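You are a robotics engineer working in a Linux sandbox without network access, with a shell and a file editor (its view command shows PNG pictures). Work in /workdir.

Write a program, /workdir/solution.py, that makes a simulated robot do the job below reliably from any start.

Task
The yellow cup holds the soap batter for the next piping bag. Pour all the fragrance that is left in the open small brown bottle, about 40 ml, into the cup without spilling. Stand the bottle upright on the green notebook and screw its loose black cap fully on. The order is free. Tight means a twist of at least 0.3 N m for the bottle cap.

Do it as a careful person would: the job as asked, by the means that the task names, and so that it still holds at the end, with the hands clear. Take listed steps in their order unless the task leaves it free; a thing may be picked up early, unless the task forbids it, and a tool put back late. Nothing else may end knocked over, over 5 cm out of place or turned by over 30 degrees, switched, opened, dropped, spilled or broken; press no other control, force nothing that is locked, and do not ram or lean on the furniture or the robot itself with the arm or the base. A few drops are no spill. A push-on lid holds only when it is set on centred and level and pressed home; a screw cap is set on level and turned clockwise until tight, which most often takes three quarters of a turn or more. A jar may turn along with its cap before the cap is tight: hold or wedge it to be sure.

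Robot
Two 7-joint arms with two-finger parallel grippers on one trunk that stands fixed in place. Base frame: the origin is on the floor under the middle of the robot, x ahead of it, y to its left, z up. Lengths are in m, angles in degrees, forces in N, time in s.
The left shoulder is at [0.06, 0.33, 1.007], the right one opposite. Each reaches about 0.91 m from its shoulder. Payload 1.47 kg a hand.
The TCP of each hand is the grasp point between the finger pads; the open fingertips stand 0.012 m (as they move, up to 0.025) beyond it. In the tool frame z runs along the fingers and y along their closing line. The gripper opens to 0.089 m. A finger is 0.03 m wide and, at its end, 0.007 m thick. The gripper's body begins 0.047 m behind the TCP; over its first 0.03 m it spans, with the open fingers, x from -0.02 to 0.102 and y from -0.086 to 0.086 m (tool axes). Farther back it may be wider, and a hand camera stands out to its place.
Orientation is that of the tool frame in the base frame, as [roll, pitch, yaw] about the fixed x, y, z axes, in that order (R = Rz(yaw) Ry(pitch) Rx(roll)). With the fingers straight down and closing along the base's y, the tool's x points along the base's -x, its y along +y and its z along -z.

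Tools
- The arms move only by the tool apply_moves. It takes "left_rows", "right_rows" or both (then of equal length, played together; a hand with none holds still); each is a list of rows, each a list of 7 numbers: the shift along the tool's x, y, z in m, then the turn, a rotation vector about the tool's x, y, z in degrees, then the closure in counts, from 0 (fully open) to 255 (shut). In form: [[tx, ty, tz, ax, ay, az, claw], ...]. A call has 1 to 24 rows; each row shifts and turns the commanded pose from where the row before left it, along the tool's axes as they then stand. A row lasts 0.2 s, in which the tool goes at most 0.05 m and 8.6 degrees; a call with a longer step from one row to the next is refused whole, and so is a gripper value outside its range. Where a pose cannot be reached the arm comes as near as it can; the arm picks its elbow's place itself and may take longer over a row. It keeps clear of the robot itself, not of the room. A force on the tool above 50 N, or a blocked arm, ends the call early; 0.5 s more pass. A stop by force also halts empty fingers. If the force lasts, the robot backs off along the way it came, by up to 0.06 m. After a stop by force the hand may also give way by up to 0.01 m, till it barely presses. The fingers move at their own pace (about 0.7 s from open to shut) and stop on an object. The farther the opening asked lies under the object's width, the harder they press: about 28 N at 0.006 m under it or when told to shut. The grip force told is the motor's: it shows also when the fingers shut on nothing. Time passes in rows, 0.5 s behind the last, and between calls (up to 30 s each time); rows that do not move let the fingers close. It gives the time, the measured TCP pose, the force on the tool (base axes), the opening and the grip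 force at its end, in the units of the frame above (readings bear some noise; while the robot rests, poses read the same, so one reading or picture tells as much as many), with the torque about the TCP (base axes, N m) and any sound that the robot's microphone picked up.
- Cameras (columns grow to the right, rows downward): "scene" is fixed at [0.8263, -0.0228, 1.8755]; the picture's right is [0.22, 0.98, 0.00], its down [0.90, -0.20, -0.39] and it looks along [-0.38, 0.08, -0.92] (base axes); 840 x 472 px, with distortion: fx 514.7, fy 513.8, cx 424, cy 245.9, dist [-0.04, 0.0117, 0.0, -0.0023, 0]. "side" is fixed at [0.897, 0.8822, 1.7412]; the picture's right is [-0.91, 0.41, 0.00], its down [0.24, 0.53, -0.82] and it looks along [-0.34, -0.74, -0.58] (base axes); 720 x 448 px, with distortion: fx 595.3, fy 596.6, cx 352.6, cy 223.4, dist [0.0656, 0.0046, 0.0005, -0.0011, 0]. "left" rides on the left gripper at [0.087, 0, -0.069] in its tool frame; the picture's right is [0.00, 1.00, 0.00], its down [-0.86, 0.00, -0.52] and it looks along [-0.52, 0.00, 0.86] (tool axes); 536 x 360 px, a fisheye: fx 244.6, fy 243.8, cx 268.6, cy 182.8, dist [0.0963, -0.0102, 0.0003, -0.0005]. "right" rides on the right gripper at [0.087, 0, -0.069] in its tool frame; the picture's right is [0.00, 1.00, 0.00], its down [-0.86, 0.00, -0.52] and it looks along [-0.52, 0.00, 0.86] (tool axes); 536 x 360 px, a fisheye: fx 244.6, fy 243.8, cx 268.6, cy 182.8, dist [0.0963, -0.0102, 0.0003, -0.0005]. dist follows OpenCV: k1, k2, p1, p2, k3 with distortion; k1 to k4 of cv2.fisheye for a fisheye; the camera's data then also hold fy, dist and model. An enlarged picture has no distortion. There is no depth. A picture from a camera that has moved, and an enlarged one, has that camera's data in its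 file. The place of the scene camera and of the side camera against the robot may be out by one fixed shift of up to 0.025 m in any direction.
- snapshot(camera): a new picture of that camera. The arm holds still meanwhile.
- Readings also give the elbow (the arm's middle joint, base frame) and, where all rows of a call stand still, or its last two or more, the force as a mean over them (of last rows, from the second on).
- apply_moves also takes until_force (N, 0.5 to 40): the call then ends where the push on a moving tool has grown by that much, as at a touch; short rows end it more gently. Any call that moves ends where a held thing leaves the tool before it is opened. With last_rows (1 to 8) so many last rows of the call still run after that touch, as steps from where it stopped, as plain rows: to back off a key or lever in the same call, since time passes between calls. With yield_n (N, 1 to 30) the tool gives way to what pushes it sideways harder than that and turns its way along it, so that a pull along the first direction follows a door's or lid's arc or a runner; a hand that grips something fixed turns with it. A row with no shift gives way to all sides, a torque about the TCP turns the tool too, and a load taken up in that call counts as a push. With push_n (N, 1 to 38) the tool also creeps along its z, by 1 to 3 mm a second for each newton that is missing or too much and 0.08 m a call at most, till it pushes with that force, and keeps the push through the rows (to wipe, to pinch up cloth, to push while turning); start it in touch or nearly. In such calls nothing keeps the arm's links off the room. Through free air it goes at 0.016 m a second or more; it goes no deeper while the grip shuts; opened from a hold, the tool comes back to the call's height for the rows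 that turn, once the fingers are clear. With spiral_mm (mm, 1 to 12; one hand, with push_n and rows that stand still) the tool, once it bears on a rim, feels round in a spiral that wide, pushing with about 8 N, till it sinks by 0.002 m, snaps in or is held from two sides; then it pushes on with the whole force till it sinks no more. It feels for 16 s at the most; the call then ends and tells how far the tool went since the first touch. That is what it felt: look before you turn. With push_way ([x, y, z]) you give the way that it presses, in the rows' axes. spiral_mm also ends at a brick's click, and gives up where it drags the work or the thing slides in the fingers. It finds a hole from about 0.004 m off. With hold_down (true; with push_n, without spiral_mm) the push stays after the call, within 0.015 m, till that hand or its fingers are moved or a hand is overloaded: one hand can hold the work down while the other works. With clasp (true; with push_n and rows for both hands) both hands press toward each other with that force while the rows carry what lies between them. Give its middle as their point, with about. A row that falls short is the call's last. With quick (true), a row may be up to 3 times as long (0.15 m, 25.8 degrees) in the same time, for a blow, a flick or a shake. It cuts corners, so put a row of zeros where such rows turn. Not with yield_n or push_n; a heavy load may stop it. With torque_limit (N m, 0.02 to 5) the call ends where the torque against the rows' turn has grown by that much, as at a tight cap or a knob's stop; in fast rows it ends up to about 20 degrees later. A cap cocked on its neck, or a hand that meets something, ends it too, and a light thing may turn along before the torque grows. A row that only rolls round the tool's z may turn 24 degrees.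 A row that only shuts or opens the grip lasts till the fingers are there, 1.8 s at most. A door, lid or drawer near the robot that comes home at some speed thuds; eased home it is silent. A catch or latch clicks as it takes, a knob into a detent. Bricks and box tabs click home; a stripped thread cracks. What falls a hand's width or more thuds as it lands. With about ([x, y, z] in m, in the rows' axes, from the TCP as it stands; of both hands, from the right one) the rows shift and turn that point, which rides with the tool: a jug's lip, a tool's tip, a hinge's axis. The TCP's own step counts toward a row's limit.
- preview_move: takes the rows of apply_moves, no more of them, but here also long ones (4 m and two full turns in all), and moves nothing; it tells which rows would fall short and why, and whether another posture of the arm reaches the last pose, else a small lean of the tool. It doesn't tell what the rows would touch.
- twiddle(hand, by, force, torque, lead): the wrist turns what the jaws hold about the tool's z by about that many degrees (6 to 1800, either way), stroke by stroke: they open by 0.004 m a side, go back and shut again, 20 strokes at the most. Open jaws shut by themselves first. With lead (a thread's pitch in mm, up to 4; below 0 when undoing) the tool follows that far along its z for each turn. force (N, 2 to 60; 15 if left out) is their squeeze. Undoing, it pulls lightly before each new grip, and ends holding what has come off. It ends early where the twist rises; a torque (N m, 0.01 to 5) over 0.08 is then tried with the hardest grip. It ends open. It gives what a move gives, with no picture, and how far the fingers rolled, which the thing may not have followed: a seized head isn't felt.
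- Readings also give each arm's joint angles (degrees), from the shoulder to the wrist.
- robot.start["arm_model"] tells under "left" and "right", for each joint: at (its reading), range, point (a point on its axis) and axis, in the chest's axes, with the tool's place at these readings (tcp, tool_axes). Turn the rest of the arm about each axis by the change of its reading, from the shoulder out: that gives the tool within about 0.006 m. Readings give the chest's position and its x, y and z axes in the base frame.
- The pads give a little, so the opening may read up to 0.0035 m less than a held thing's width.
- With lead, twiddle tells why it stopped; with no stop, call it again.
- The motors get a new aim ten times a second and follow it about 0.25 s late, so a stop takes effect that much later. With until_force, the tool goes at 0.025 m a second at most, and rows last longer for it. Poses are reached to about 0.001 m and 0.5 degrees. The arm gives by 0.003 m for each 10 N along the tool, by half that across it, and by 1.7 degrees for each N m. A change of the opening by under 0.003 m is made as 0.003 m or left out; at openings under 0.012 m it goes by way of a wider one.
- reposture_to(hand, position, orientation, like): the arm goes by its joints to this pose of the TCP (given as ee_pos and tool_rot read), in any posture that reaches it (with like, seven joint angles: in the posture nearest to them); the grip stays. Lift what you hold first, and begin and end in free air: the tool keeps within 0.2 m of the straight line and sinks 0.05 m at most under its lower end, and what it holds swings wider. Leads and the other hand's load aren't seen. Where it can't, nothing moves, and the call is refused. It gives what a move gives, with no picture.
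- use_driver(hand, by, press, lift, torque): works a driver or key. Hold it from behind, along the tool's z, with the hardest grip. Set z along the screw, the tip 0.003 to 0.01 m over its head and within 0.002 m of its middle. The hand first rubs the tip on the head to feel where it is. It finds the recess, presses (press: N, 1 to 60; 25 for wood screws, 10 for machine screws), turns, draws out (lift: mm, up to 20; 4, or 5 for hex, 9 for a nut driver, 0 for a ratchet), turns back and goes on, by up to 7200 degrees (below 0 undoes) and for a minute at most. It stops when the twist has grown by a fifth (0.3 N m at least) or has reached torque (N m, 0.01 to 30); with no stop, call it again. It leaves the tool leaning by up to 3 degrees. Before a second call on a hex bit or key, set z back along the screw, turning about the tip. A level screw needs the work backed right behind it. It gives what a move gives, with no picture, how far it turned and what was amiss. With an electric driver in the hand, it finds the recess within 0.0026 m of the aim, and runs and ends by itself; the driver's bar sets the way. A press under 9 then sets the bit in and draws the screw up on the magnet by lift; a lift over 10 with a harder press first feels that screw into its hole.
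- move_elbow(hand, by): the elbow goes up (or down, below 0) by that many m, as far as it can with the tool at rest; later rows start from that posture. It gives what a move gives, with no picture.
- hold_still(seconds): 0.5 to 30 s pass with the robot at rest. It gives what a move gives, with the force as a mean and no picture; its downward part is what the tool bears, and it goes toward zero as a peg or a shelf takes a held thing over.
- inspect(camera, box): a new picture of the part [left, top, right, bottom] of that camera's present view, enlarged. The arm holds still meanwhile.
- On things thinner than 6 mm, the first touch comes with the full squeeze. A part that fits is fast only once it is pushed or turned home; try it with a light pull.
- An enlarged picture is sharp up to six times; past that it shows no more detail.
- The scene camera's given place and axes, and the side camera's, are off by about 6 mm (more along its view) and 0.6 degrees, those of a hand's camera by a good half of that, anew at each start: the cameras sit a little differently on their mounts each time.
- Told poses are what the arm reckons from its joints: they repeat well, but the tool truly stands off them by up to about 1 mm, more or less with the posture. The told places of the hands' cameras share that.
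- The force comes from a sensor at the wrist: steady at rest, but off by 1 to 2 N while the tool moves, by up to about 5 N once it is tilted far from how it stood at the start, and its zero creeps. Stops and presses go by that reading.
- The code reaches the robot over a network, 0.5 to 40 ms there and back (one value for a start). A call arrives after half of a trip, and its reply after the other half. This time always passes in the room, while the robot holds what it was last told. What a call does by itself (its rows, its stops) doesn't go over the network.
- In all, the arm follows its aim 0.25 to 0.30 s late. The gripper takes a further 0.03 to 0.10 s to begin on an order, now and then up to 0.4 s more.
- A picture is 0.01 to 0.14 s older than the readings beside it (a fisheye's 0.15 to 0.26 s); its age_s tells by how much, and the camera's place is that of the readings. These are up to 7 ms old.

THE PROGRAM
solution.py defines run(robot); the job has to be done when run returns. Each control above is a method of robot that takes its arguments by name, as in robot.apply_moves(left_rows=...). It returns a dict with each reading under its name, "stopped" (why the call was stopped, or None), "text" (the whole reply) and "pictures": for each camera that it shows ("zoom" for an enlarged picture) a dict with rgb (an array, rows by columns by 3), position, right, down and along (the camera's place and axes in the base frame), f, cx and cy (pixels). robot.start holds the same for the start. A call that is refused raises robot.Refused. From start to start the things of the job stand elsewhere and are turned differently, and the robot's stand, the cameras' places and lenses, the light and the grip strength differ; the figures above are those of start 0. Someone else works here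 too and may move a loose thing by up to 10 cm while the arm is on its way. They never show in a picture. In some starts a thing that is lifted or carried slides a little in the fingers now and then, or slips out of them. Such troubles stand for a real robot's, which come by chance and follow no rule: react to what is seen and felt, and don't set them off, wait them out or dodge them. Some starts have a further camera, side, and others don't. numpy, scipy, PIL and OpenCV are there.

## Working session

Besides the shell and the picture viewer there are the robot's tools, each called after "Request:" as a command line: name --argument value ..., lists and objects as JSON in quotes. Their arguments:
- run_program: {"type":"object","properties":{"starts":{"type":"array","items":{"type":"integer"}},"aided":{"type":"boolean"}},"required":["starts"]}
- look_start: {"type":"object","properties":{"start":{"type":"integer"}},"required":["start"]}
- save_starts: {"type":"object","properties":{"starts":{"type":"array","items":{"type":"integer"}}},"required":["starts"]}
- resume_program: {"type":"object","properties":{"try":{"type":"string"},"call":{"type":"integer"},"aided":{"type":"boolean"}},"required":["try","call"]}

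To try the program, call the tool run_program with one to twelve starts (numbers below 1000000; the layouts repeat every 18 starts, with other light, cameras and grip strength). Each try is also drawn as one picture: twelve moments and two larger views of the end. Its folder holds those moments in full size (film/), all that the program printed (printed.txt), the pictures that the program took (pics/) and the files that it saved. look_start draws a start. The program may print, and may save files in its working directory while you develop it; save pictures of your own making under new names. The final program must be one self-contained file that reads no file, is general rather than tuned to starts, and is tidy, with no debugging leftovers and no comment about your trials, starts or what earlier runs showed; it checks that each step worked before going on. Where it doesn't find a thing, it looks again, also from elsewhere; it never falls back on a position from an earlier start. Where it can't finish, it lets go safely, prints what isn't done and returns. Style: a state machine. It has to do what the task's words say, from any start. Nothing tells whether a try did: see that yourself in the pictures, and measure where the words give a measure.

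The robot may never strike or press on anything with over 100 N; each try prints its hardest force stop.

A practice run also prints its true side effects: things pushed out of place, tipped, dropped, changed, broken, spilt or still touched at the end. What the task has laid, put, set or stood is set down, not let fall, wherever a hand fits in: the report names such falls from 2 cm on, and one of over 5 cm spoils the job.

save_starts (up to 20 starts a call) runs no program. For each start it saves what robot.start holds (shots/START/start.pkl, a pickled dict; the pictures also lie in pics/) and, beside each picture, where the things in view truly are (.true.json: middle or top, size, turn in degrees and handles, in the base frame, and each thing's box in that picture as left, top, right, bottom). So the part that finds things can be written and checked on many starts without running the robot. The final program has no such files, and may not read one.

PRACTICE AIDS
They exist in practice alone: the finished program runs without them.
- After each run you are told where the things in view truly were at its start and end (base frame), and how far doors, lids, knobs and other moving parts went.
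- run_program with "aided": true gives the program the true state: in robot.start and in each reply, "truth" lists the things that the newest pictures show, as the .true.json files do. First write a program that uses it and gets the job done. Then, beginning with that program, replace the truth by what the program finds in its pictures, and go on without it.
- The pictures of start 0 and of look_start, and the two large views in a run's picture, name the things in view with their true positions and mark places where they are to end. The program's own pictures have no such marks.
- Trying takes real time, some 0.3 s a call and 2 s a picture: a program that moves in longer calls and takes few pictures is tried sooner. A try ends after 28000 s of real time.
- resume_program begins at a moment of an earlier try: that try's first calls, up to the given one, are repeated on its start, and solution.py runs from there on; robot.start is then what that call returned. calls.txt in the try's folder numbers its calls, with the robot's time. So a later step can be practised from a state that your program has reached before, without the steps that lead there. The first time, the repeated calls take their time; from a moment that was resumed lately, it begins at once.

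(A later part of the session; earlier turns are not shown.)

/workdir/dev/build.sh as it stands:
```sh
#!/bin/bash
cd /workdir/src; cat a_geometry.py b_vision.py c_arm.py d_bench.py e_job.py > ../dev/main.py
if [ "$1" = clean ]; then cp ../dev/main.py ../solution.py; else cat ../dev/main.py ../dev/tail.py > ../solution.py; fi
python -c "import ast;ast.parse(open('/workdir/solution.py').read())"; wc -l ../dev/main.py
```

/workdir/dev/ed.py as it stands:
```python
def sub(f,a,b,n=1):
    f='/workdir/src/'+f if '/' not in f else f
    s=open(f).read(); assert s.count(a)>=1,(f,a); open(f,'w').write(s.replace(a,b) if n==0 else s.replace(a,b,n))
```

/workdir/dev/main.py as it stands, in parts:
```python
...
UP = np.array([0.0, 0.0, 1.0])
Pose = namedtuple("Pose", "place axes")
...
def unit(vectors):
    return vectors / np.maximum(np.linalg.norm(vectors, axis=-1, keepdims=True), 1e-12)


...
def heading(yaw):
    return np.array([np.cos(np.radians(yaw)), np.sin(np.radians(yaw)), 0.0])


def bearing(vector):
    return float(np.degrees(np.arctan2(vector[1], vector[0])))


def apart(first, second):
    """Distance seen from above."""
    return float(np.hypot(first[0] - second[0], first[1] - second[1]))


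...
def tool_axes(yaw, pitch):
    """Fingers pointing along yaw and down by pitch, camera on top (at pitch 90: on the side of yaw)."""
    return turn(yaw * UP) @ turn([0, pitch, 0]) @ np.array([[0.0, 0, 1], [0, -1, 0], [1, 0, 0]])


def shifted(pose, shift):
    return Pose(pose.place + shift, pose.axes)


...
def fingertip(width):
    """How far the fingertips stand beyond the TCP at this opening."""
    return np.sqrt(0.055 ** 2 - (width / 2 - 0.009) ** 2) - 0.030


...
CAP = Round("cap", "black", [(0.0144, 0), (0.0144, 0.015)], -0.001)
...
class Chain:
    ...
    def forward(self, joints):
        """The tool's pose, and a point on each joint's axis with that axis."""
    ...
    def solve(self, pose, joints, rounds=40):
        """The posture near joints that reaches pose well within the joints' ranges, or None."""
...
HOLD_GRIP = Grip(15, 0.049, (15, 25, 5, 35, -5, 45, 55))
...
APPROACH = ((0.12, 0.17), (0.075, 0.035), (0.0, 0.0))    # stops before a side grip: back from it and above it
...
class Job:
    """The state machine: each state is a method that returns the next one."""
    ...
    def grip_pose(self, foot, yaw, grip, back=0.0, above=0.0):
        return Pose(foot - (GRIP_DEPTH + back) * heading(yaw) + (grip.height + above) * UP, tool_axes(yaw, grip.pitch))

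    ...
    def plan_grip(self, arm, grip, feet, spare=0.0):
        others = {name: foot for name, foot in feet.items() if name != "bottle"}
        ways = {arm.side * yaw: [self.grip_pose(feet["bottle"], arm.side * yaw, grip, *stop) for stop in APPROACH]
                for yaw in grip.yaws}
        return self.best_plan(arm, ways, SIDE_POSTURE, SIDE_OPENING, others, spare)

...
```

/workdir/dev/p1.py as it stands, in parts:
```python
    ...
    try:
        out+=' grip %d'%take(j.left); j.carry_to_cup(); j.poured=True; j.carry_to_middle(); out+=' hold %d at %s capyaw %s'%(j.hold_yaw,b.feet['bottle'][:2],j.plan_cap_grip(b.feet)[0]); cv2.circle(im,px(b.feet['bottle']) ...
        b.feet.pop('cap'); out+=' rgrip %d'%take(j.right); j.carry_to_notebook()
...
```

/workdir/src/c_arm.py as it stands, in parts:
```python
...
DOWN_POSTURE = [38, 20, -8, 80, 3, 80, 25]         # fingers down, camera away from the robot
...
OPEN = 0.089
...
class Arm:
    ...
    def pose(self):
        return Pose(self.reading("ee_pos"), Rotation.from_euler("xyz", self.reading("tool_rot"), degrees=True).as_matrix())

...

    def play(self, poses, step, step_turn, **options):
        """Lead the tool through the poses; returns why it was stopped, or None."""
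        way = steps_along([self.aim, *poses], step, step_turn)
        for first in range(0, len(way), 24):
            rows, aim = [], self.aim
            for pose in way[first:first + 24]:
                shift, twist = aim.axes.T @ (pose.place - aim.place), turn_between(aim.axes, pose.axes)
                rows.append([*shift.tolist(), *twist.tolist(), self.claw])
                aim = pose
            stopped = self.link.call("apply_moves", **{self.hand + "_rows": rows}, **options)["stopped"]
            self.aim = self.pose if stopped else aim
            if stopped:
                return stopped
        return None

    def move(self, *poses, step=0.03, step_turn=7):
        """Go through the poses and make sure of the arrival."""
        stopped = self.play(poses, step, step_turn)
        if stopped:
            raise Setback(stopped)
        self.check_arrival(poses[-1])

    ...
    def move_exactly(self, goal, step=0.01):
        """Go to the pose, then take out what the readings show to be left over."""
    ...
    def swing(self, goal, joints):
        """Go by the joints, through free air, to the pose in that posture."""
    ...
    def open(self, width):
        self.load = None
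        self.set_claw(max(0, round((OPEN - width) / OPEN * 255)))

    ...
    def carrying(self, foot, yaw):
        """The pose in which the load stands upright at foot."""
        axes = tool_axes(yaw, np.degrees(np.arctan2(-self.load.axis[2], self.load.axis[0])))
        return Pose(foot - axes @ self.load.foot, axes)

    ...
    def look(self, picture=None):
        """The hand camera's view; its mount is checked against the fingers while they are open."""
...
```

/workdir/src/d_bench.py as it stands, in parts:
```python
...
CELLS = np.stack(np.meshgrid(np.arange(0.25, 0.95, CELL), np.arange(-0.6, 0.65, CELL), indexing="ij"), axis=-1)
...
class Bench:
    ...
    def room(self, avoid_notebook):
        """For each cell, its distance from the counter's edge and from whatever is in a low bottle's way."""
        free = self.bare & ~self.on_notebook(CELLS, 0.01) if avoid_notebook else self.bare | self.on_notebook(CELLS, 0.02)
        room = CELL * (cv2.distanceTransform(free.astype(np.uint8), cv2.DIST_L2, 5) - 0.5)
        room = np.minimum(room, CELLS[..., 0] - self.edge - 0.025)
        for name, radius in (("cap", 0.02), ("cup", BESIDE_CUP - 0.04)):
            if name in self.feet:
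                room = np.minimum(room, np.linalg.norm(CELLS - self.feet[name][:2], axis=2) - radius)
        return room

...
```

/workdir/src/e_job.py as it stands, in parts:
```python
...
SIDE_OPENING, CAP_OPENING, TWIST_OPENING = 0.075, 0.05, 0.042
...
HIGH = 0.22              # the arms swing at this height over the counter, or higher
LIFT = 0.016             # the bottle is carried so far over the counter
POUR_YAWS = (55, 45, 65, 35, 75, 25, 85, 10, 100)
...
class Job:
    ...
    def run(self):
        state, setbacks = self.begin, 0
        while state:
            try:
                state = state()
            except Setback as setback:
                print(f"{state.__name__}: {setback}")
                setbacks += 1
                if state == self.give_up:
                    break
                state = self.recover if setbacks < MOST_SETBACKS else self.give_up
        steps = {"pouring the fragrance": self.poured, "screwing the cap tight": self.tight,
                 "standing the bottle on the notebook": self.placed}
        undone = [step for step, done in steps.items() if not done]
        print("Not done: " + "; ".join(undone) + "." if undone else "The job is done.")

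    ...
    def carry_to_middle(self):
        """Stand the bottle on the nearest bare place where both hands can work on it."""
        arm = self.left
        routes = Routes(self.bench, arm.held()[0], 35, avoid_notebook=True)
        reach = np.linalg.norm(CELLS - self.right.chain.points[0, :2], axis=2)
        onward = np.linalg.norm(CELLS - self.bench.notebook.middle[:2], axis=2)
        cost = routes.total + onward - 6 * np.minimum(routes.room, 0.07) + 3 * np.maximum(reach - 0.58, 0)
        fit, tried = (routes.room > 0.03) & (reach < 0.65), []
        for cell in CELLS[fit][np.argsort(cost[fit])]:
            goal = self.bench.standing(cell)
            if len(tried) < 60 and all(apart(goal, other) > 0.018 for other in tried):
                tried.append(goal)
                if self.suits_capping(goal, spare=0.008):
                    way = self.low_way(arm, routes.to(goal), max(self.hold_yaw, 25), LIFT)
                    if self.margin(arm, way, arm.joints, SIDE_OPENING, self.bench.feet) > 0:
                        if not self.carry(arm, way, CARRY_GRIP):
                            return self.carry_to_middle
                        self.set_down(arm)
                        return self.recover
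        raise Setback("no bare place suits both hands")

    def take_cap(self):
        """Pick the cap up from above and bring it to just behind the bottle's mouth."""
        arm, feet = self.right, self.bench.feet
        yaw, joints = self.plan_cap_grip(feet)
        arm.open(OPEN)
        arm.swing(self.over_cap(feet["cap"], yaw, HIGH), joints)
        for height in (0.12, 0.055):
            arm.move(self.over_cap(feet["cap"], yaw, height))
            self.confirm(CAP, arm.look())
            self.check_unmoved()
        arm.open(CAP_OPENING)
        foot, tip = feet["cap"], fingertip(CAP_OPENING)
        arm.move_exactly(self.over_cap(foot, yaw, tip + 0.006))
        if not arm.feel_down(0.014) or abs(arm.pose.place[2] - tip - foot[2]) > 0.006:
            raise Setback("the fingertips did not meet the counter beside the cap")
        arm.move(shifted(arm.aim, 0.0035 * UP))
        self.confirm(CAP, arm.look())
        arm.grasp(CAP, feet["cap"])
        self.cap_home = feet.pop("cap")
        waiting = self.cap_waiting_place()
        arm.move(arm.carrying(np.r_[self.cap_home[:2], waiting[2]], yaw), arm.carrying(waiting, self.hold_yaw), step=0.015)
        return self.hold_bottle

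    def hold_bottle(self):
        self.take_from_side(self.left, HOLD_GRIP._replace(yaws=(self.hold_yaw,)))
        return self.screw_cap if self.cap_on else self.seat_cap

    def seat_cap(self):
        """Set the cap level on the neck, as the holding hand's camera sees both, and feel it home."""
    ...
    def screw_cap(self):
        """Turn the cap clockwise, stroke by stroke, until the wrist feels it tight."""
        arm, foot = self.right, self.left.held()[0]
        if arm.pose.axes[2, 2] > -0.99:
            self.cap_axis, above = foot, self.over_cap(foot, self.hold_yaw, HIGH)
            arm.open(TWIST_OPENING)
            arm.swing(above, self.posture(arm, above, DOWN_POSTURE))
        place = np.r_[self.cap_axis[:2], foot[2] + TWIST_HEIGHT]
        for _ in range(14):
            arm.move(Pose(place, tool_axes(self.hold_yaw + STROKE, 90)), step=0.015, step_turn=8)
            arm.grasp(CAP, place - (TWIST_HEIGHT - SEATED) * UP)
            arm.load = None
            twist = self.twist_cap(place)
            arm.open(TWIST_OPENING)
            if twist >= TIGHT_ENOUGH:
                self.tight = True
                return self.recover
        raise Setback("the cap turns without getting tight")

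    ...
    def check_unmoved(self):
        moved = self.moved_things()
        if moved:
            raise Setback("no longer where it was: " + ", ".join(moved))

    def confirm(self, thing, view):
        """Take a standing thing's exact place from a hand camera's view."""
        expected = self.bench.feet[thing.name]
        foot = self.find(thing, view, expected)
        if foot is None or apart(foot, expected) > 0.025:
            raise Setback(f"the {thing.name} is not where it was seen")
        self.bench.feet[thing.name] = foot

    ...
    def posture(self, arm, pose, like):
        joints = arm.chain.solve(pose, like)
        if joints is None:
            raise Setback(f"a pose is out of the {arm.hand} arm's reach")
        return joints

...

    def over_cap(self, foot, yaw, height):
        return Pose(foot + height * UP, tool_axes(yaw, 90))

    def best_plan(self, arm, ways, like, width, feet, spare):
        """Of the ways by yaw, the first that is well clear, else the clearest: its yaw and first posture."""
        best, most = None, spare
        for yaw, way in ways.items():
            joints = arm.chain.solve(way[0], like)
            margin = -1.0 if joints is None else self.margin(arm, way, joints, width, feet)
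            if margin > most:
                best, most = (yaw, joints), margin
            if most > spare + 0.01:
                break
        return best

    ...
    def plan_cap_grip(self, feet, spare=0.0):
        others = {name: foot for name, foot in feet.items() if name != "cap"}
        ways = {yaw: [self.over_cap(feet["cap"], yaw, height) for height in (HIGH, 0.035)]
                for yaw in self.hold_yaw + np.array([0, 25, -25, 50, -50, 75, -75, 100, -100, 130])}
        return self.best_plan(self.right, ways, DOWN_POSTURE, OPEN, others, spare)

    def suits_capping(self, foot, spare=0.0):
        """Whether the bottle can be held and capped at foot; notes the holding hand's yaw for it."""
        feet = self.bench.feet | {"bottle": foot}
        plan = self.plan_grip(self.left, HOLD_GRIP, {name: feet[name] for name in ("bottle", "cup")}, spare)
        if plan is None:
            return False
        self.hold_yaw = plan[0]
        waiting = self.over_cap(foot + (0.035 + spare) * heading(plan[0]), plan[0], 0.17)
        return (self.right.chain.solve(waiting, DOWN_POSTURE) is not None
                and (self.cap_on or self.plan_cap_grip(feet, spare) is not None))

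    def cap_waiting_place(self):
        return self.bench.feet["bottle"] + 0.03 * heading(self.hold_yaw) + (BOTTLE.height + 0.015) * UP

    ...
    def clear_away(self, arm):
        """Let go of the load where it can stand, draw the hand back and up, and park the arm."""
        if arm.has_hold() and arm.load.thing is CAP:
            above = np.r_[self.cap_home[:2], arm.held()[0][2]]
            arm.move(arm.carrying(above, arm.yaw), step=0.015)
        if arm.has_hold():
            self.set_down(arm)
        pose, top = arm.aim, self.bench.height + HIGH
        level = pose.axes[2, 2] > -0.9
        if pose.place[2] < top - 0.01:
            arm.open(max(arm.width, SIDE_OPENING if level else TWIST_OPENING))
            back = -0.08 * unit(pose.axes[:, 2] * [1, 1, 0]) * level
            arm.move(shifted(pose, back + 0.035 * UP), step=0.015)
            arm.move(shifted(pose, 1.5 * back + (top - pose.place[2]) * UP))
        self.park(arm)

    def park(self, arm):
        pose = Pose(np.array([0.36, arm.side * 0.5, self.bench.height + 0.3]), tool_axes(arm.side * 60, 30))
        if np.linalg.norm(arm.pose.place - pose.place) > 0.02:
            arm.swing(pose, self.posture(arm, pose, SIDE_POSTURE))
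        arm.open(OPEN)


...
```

```bash
cd /workdir/dev; python - <<'E'
from ed import sub
sub('e_job.py','''        yaw, joints = self.plan_cap_grip(feet)
        arm.open(OPEN)
        arm.swing(self.over_cap(feet["cap"], yaw, HIGH), joints)
        for height in (0.12, 0.055):
            arm.move(self.over_cap(feet["cap"], yaw, height))
            self.confirm(CAP, arm.look())
            self.check_unmoved()
        arm.open(CAP_OPENING)
        foot, tip = feet["cap"], fingertip(CAP_OPENING)
        arm.move_exactly(self.over_cap(foot, yaw, tip + 0.006))
''','''        (yaw, pitch), joints = self.plan_cap_grip(feet)
        arm.open(OPEN)
        arm.swing(self.high_over(feet["cap"], yaw, pitch), joints)
        for height in (OVER_THINGS, 0.06):
            arm.move(self.over(feet["cap"], yaw, height, pitch))
            self.confirm(CAP, arm.look())
            self.check_unmoved()
        arm.open(CAP_OPENING)
        foot, tip = feet["cap"], heading(pitch) @ [0.015, fingertip(CAP_OPENING), 0]
        arm.move_exactly(self.over(foot, yaw, tip + 0.006, pitch))
''')
sub('e_job.py','''        waiting = self.cap_waiting_place()
        arm.move(arm.carrying(np.r_[self.cap_home[:2], waiting[2]], yaw), arm.carrying(waiting, self.hold_yaw), step=0.015)
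        return self.hold_bottle
''','''        waiting = self.cap_waiting_place()
        arm.move(arm.carrying(np.r_[self.cap_home[:2], waiting[2]], yaw), step=0.015)
        if pitch < 90:    # it lay too far off to be taken from straight above: put it down nearer
            places = CELLS[(self.bench.room(avoid_notebook=True) > 0.04) & (self.right.reach(CELLS) < 0.62)]
            self.cap_home = min(places, key=lambda place: apart(place, foot), default=foot)
            return self.recover
        arm.move(arm.carrying(waiting, self.hold_yaw), step=0.015)
        return self.hold_bottle
''')
sub('e_job.py','reach = np.linalg.norm(CELLS - self.right.chain.points[0, :2], axis=2)','reach = self.right.reach(CELLS)')
sub('c_arm.py','''    def play(self''','''    def reach(self, places):
        """Distance of the places from the shoulder, seen from above."""
        return np.linalg.norm(places[..., :2] - self.chain.points[0, :2], axis=-1)

    def inward(self, place):
        return unit((self.chain.points[0] - place) * [1, 1, 0])

    def play(self''')
sub('e_job.py','''    def over_cap(self, foot, yaw, height):
        return Pose(foot + height * UP, tool_axes(yaw, 90))
''','''    def over(self, foot, yaw, height, pitch=90):
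        """The pose at this height in which the fingers point down at a cap at foot."""
        axes = tool_axes(yaw, pitch)
        return Pose(foot + CAP.height / 2 * UP + axes[:, 2] / axes[2, 2] * (height - CAP.height / 2), axes)

    def high_over(self, foot, yaw, pitch=90):
        """Where the right hand comes down from: nearer its shoulder, for it reaches less far up there."""
        return shifted(self.over(foot, yaw, HIGH, pitch), 0.06 * self.right.inward(foot))
''')
sub('e_job.py','''        ways = {yaw: [self.over_cap(feet["cap"], yaw, height) for height in (HIGH, 0.035)]
                for yaw in self.hold_yaw + np.array([0, 25, -25, 50, -50, 75, -75, 100, -100, 130])}
        return self.best_plan(self.right, ways, DOWN_POSTURE, OPEN, others, spare)
''','''        foot, turns = feet["cap"], (0, 25, -25, 50, -50, 75, -75, 100, -100, 130)
        for pitch in (90, 78, 66):
            yaws = np.add(turns, self.hold_yaw if pitch == 90 else bearing(-self.right.inward(foot)))
            ways = {(yaw, pitch): [self.high_over(foot, yaw, pitch), self.over(foot, yaw, OVER_THINGS, pitch),
                                   self.over(foot, yaw, 0.035, pitch)] for yaw in yaws}
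            plan = self.best_plan(self.right, ways, DOWN_POSTURE, OPEN, others, spare)
            if plan:
                return plan
        return None
''')
sub('e_job.py','''"""Of the ways by yaw, the first that is well clear, else the clearest: its yaw and first posture."""
        best, most = None, spare
        for yaw, way in ways.items():''','''"""Of the ways, the first that is well clear, else the clearest: its key and its first posture."""
        best, most = None, spare
        for key, way in ways.items():''')
sub('e_job.py','best, most = (yaw, joints), margin','best, most = (key, joints), margin')
sub('e_job.py','waiting = self.over_cap(foot +','waiting = self.over(foot +')
sub('e_job.py','''self.cap_axis, above = foot, self.over_cap(foot, self.hold_yaw, HIGH)''','''self.cap_axis, above = foot, self.high_over(foot, self.hold_yaw)''')
sub('e_job.py','''            arm.swing(above, self.posture(arm, above, DOWN_POSTURE))
''','''            arm.swing(above, self.posture(arm, above, DOWN_POSTURE))
            arm.move(self.over(foot, self.hold_yaw, OVER_THINGS + 0.01))
''')
sub('e_job.py','''LIFT = 0.016''','''OVER_THINGS = 0.15       # at this height the fingertips clear the bottle and the cup
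LIFT = 0.016''')
sub('e_job.py','''        pose, top = arm.aim, self.bench.height + HIGH
        level = pose.axes[2, 2] > -0.9
        if pose.place[2] < top - 0.01:
            arm.open(max(arm.width, SIDE_OPENING if level else TWIST_OPENING))
            back = -0.08 * unit(pose.axes[:, 2] * [1, 1, 0]) * level
            arm.move(shifted(pose, back + 0.035 * UP), step=0.015)
            arm.move(shifted(pose, 1.5 * back + (top - pose.place[2]) * UP))
        self.park(arm)
''','''        pose = arm.aim
        height = pose.place[2] - self.bench.height
        if height < HIGH - 0.01:
            if pose.axes[2, 2] > -0.7:
                width, back = SIDE_OPENING, -heading(arm.yaw)
                shifts = [0.08 * back + 0.035 * UP, 0.12 * back + (HIGH - height) * UP]
            else:
                width = TWIST_OPENING
                shifts = [max(OVER_THINGS - height, 0.025) * UP, 0.06 * arm.inward(pose.place) + (HIGH - height) * UP]
            arm.open(max(arm.width, width))
            arm.move(*[shifted(pose, shift) for shift in shifts], step=0.02)
        self.park(arm)
''')
sub('d_bench.py','(("cap", 0.02), ','(("cap", 0.02), ("bottle", 0.07), ')
sub('/workdir/dev/p1.py','.__name__' if False else "j.plan_cap_grip(b.feet)[0])","np.array(j.plan_cap_grip(b.feet)[0]))")
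E
./build.sh; python p1.py
```

```text
1305 ../dev/main.py
0 grip 20 [yaw 55 len 0.36] FAIL no bare place suits both hands 1.2 3.0s
1 grip 30 [yaw 55 len 0.23] [yaw 25 len 0.13] hold 15 at [0.49 0.04] capyaw [-35  90] rgrip -20 [yaw -40 len 0.41] 1.3 0.2s
2 grip 20 [yaw 55 len 0.36] [yaw 25 len 0.42] hold 15 at [ 0.56 -0.04] capyaw [-10  90] rgrip -20 [yaw -40 len 0.20] 1.3 0.2s
3 grip 20 [yaw 55 len 0.41] [yaw 25 len 0.46] hold 15 at [ 0.53 -0.04] capyaw [40 90] rgrip -20 [yaw -40 len 0.19] 1.4 0.2s
4 grip 20 [yaw 55 len 0.29] [yaw 25 len 0.12] hold 15 at [0.45 0.09] capyaw [40 90] rgrip -20 [yaw -40 len 0.44] 1.7 0.2s
5 grip 20 [yaw 55 len 0.27] [yaw 25 len 0.22] hold 15 at [0.5  0.07] capyaw [-10  90] rgrip -20 [yaw -40 len 0.21] 1.1 0.5s
6 grip 20 [yaw 55 len 0.39] [yaw 25 len 0.34] hold 15 at [0.46 0.12] capyaw [-35  90] rgrip -20 [yaw -40 len 0.29] 1.2 0.5s
7 grip 20 [yaw 55 len 0.35] [yaw 25 len 0.46] hold 15 at [ 0.56 -0.07] capyaw [-10  90] rgrip -20 [yaw -40 len 0.24] 1.4 0.2s
8 grip 20 [yaw 55 len 0.28] [yaw 25 len 0.45] hold 15 at [ 0.58 -0.08] capyaw [40 90] rgrip -20 [yaw -40 len 0.18] 1.1 0.2s
9 grip 20 [yaw 55 len 0.30] [yaw 25 len 0.42] hold 15 at [ 0.56 -0.07] capyaw [90 90] rgrip -20 [yaw -40 len 0.24] 1.3 0.2s
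10 grip 20 [yaw 55 len 0.40] [yaw 25 len 0.40] hold 15 at [0.53 0.  ] capyaw [15 90] rgrip -20 [yaw -40 len 0.23] 1.5 0.2s
11 grip 20 [yaw 55 len 0.30] [yaw 25 len 0.38] hold 15 at [ 0.59 -0.1 ] capyaw [-10  90] rgrip -20 [yaw -40 len 0.22] 1.2 0.2s
12 grip 20 [yaw 55 len 0.30] [yaw 25 len 0.25] hold 15 at [0.49 0.09] capyaw [145  90] rgrip -20 [yaw -40 len 0.35] 1.5 0.3s
13 grip 20 [yaw 55 len 0.36] [yaw 25 len 0.35] hold 15 at [ 0.57 -0.05] capyaw [65 90] rgrip -20 [yaw -40 len 0.23] 1.4 0.2s
14 grip 20 [yaw 55 len 0.30] [yaw 25 len 0.37] hold 15 at [ 0.6  -0.12] capyaw [15 90] rgrip -20 [yaw -40 len 0.19] 1.2 0.2s
15 grip 20 [yaw 55 len 0.28] [yaw 25 len 0.37] hold 15 at [ 0.56 -0.04] capyaw [65 90] rgrip -20 [yaw -40 len 0.21] 1.4 0.2s
16 grip 20 [yaw 55 len 0.33] [yaw 25 len 0.31] hold 15 at [ 0.57 -0.07] capyaw [90 90] rgrip -20 [yaw -40 len 0.26] 1.4 0.2s
17 grip 20 [yaw 55 len 0.30] [yaw 25 len 0.30] hold 15 at [ 0.57 -0.06] capyaw [-85  90] rgrip -20 [yaw -40 len 0.16] 1.5 0.2s
```

```bash
cd /workdir/dev; cat > q3.py <<'E'
from main import *
import pickle,json
np.set_printoptions(precision=0,suppress=True,linewidth=200)
class R:
    Refused=KeyError
    def __init__(s,st): s.start=st
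st=pickle.load(open('../shots/0/start.pkl','rb')); j=Job(R(st))
for x in (0.46,0.54,0.62):
  for y in (-0.1,-0.2,-0.3,-0.36):
    out=''
    for yaw in (15,0,-15,-30,-45,-60):
        p=j.plan_grip(j.left,HOLD_GRIP._replace(yaws=(yaw,)),{'bottle':np.array([x,y,0.9])})
        if p:
            q=p[1]
            for s in APPROACH: q=j.left.chain.solve(j.grip_pose(np.array([x,y,0.9]),yaw,HOLD_GRIP,*s),q)
            pts=j.left.chain.forward(q)[1]
            out+='\n     %d %s wrist %s elbow %s'%(yaw,q,pts[4]*1000,pts[3]*1000)
    print(x,y,out)
for s in range(18):
    t=json.load(open(f'../shots/{s}/pics/000_scene.true.json')) if False else None
E
python q3.py; ls ../shots/0 ../shots/0/pics; python - <<'E'
import json,glob
for s in range(18):
    f=glob.glob(f'/workdir/shots/{s}/**/*scene*.true.json',recursive=True) or glob.glob(f'/workdir/pics/*{s}*scene*.true.json')
    t=json.load(open(f[0])); t=t if isinstance(t,list) else t.get('things',t)
    print(s,[x['centre'][:2] for x in t if x['name']=='notebook'],end='; ')
E
```

```text
0.46 -0.1 
     15 [ 45.  27.  29. 111. -91.  86. 134.] wrist [ 222. -107. 1064.] elbow [ 167.  188. 1246.]
     0 [  38.   18.   30.  123. -103.   71.  136.] wrist [ 229.  -47. 1066.] elbow [ 149.  226. 1271.]
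     -15 [  30.   11.   31.  131. -120.   55.  142.] wrist [ 250.    5. 1071.] elbow [ 133.  257. 1286.]
     -30 [  39.    6.   14.  134. -144.   40.  155.] wrist [ 279.   41. 1080.] elbow [ 116.  268. 1293.]
0.46 -0.2 
     15 [ 54.  44.  29.  85. -94.  93. 126.] wrist [ 218. -201. 1056.] elbow [ 180.  124. 1185.]
     0 [  47.   34.   29.  102. -102.   77.  129.] wrist [ 227. -141. 1059.] elbow [ 178.  165. 1225.]
     -15 [  41.   26.   29.  113. -114.   61.  133.] wrist [ 250.  -86. 1063.] elbow [ 172.  201. 1250.]
     -30 [  35.   21.   27.  118. -133.   46.  141.] wrist [ 284.  -43. 1070.] elbow [ 168.  226. 1264.]
0.46 -0.3 
     0 [  57.   52.   29.   73. -103.   81.  118.] wrist [ 224. -233. 1047.] elbow [ 181.  100. 1152.]
     -15 [  49.   42.   28.   89. -112.   65.  123.] wrist [ 250. -177. 1053.] elbow [ 191.  139. 1194.]
     -30 [  43.   36.   26.   97. -125.   48.  129.] wrist [ 288. -132. 1059.] elbow [ 197.  169. 1216.]
     -45 [  41.   33.   22.   98. -146.   32.  142.] wrist [ 330. -104. 1071.] elbow [ 200.  183. 1225.]
0.46 -0.36 
     0 [  65.   68.   28.   45. -104.   81.  106.] wrist [ 220. -286. 1033.] elbow [ 158.   57. 1073.]
     -15 [  55.   54.   28.   71. -111.   66.  115.] wrist [ 249. -231. 1043.] elbow [ 190.  100. 1144.]
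     -30 [  48.   46.   27.   82. -122.   49.  121.] wrist [ 289. -185. 1050.] elbow [ 205.  132. 1175.]
     -45 [  43.   44.   25.   84. -139.   31.  130.] wrist [ 336. -154. 1060.] elbow [ 217.  152. 1186.]
0.54 -0.1 
     15 [ 42.  32.  24. 103. -96.  79. 130.] wrist [ 300. -104. 1060.] elbow [ 191.  183. 1230.]
     0 [  36.   23.   23.  115. -109.   63.  134.] wrist [ 308.  -45. 1064.] elbow [ 177.  218. 1256.]
     -15 [  30.   18.   22.  121. -127.   48.  141.] wrist [ 330.    6. 1070.] elbow [ 168.  244. 1271.]
     -30 [  39.   15.    6.  122. -153.   34.  160.] wrist [ 356.   36. 1082.] elbow [ 153.  246. 1277.]
0.54 -0.2 
     15 [ 51.  49.  24.  77. -96.  85. 121.] wrist [ 296. -198. 1050.] elbow [ 203.  121. 1164.]
     0 [  44.   38.   24.   93. -105.   69.  125.] wrist [ 306. -138. 1055.] elbow [ 202.  161. 1207.]
     -15 [  38.   31.   23.  103. -119.   53.  131.] wrist [ 330.  -84. 1061.] elbow [ 200.  194. 1232.]
     -30 [  34.   28.   20.  106. -139.   38.  142.] wrist [ 364.  -44. 1071.] elbow [ 199.  214. 1243.]
0.54 -0.3 
     0 [  54.   57.   25.   63. -104.   73.  113.] wrist [ 302. -230. 1041.] elbow [ 203.   97. 1124.]
     -15 [  46.   48.   24.   79. -114.   57.  119.] wrist [ 329. -174. 1048.] elbow [ 216.  135. 1169.]
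     -30 [  40.   43.   23.   85. -128.   39.  126.] wrist [ 368. -130. 1057.] elbow [ 225.  162. 1189.]
     -45 [  37.   42.   21.   83. -152.   23.  142.] wrist [ 411. -104. 1071.] elbow [ 235.  176. 1191.]
0.54 -0.36 
     -15 [  53.   61.   25.   58. -111.   57.  109.] wrist [ 328. -228. 1036.] elbow [ 212.   95. 1109.]
     -30 [  45.   54.   24.   68. -122.   40.  116.] wrist [ 369. -182. 1045.] elbow [ 231.  126. 1141.]
     -45 [  40.   53.   23.   67. -140.   21.  126.] wrist [ 418. -150. 1056.] elbow [ 247.  144. 1144.]
0.62 -0.1 
     15 [ 40.  39.  19.  91. -99.  72. 125.] wrist [ 378. -100. 1055.] elbow [ 220.  175. 1205.]
     0 [  34.   31.   18.  103. -113.   56.  131.] wrist [ 387.  -42. 1061.] elbow [ 211.  208. 1233.]
     -15 [  29.   27.   17.  108. -132.   41.  140.] wrist [ 410.    7. 1069.] elbow [ 207.  232. 1246.]
0.62 -0.2 
     15 [ 49.  57.  20.  62. -98.  78. 114.] wrist [ 373. -194. 1043.] elbow [ 226.  114. 1127.]
     0 [  42.   45.   20.   81. -107.   62.  120.] wrist [ 384. -134. 1050.] elbow [ 229.  154. 1177.]
     -15 [  36.   39.   19.   90. -121.   45.  127.] wrist [ 410.  -81. 1057.] elbow [ 232.  185. 1202.]
     -30 [  31.   37.   17.   91. -143.   29.  140.] wrist [ 445.  -42. 1069.] elbow [ 237.  204. 1210.]
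0.62 -0.3 
     0 [  53.   70.   22.   41. -103.   65.  103.] wrist [ 379. -226. 1029.] elbow [ 220.   86. 1064.]
     -15 [  44.   57.   21.   63. -113.   48.  112.] wrist [ 408. -170. 1041.] elbow [ 242.  127. 1127.]
     -30 [  38.   53.   20.   68. -127.   30.  120.] wrist [ 449. -125. 1050.] elbow [ 256.  153. 1144.]
     -45 [  32.   56.   23.   62. -151.   13.  133.] wrist [ 495.  -97. 1063.] elbow [ 275.  168. 1133.]
0.62 -0.36 
     -30 [  44.   68.   22.   45. -115.   30.  103.] wrist [ 448. -175. 1029.] elbow [ 253.  114. 1074.]
     -45 [  40.   71.   21.   38. -122.    8.  103.] wrist [ 502. -136. 1030.] elbow [ 272.  127. 1058.]
../shots/0:
pics
start.pkl

../shots/0/pics:
000_left.json
000_left.png
000_left.true.json
000_right.json
000_right.png
000_right.true.json
000_scene.json
000_scene.png
000_scene.true.json
000_side.json
000_side.png
000_side.true.json
0 [[0.615, -0.152]]; 1 [[0.498, -0.361]]; 2 [[0.582, -0.232]]; 3 [[0.534, -0.226]]; 4 [[0.499, -0.324]]; 5 [[0.531, -0.137]]; 6 [[0.516, -0.147]]; 7 [[0.566, -0.316]]; 8 [[0.536, -0.241]]; 9 [[0.563, -0.308]]; 10 [[0.455, -0.2]]; 11 [[0.553, -0.316]]; 12 [[0.574, -0.234]]; 13 [[0.629, -0.259]]; 14 [[0.57, -0.298]]; 15 [[0.562, -0.248]]; 16 [[0.498, -0.312]]; 17 [[0.555, -0.218]]; 
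```

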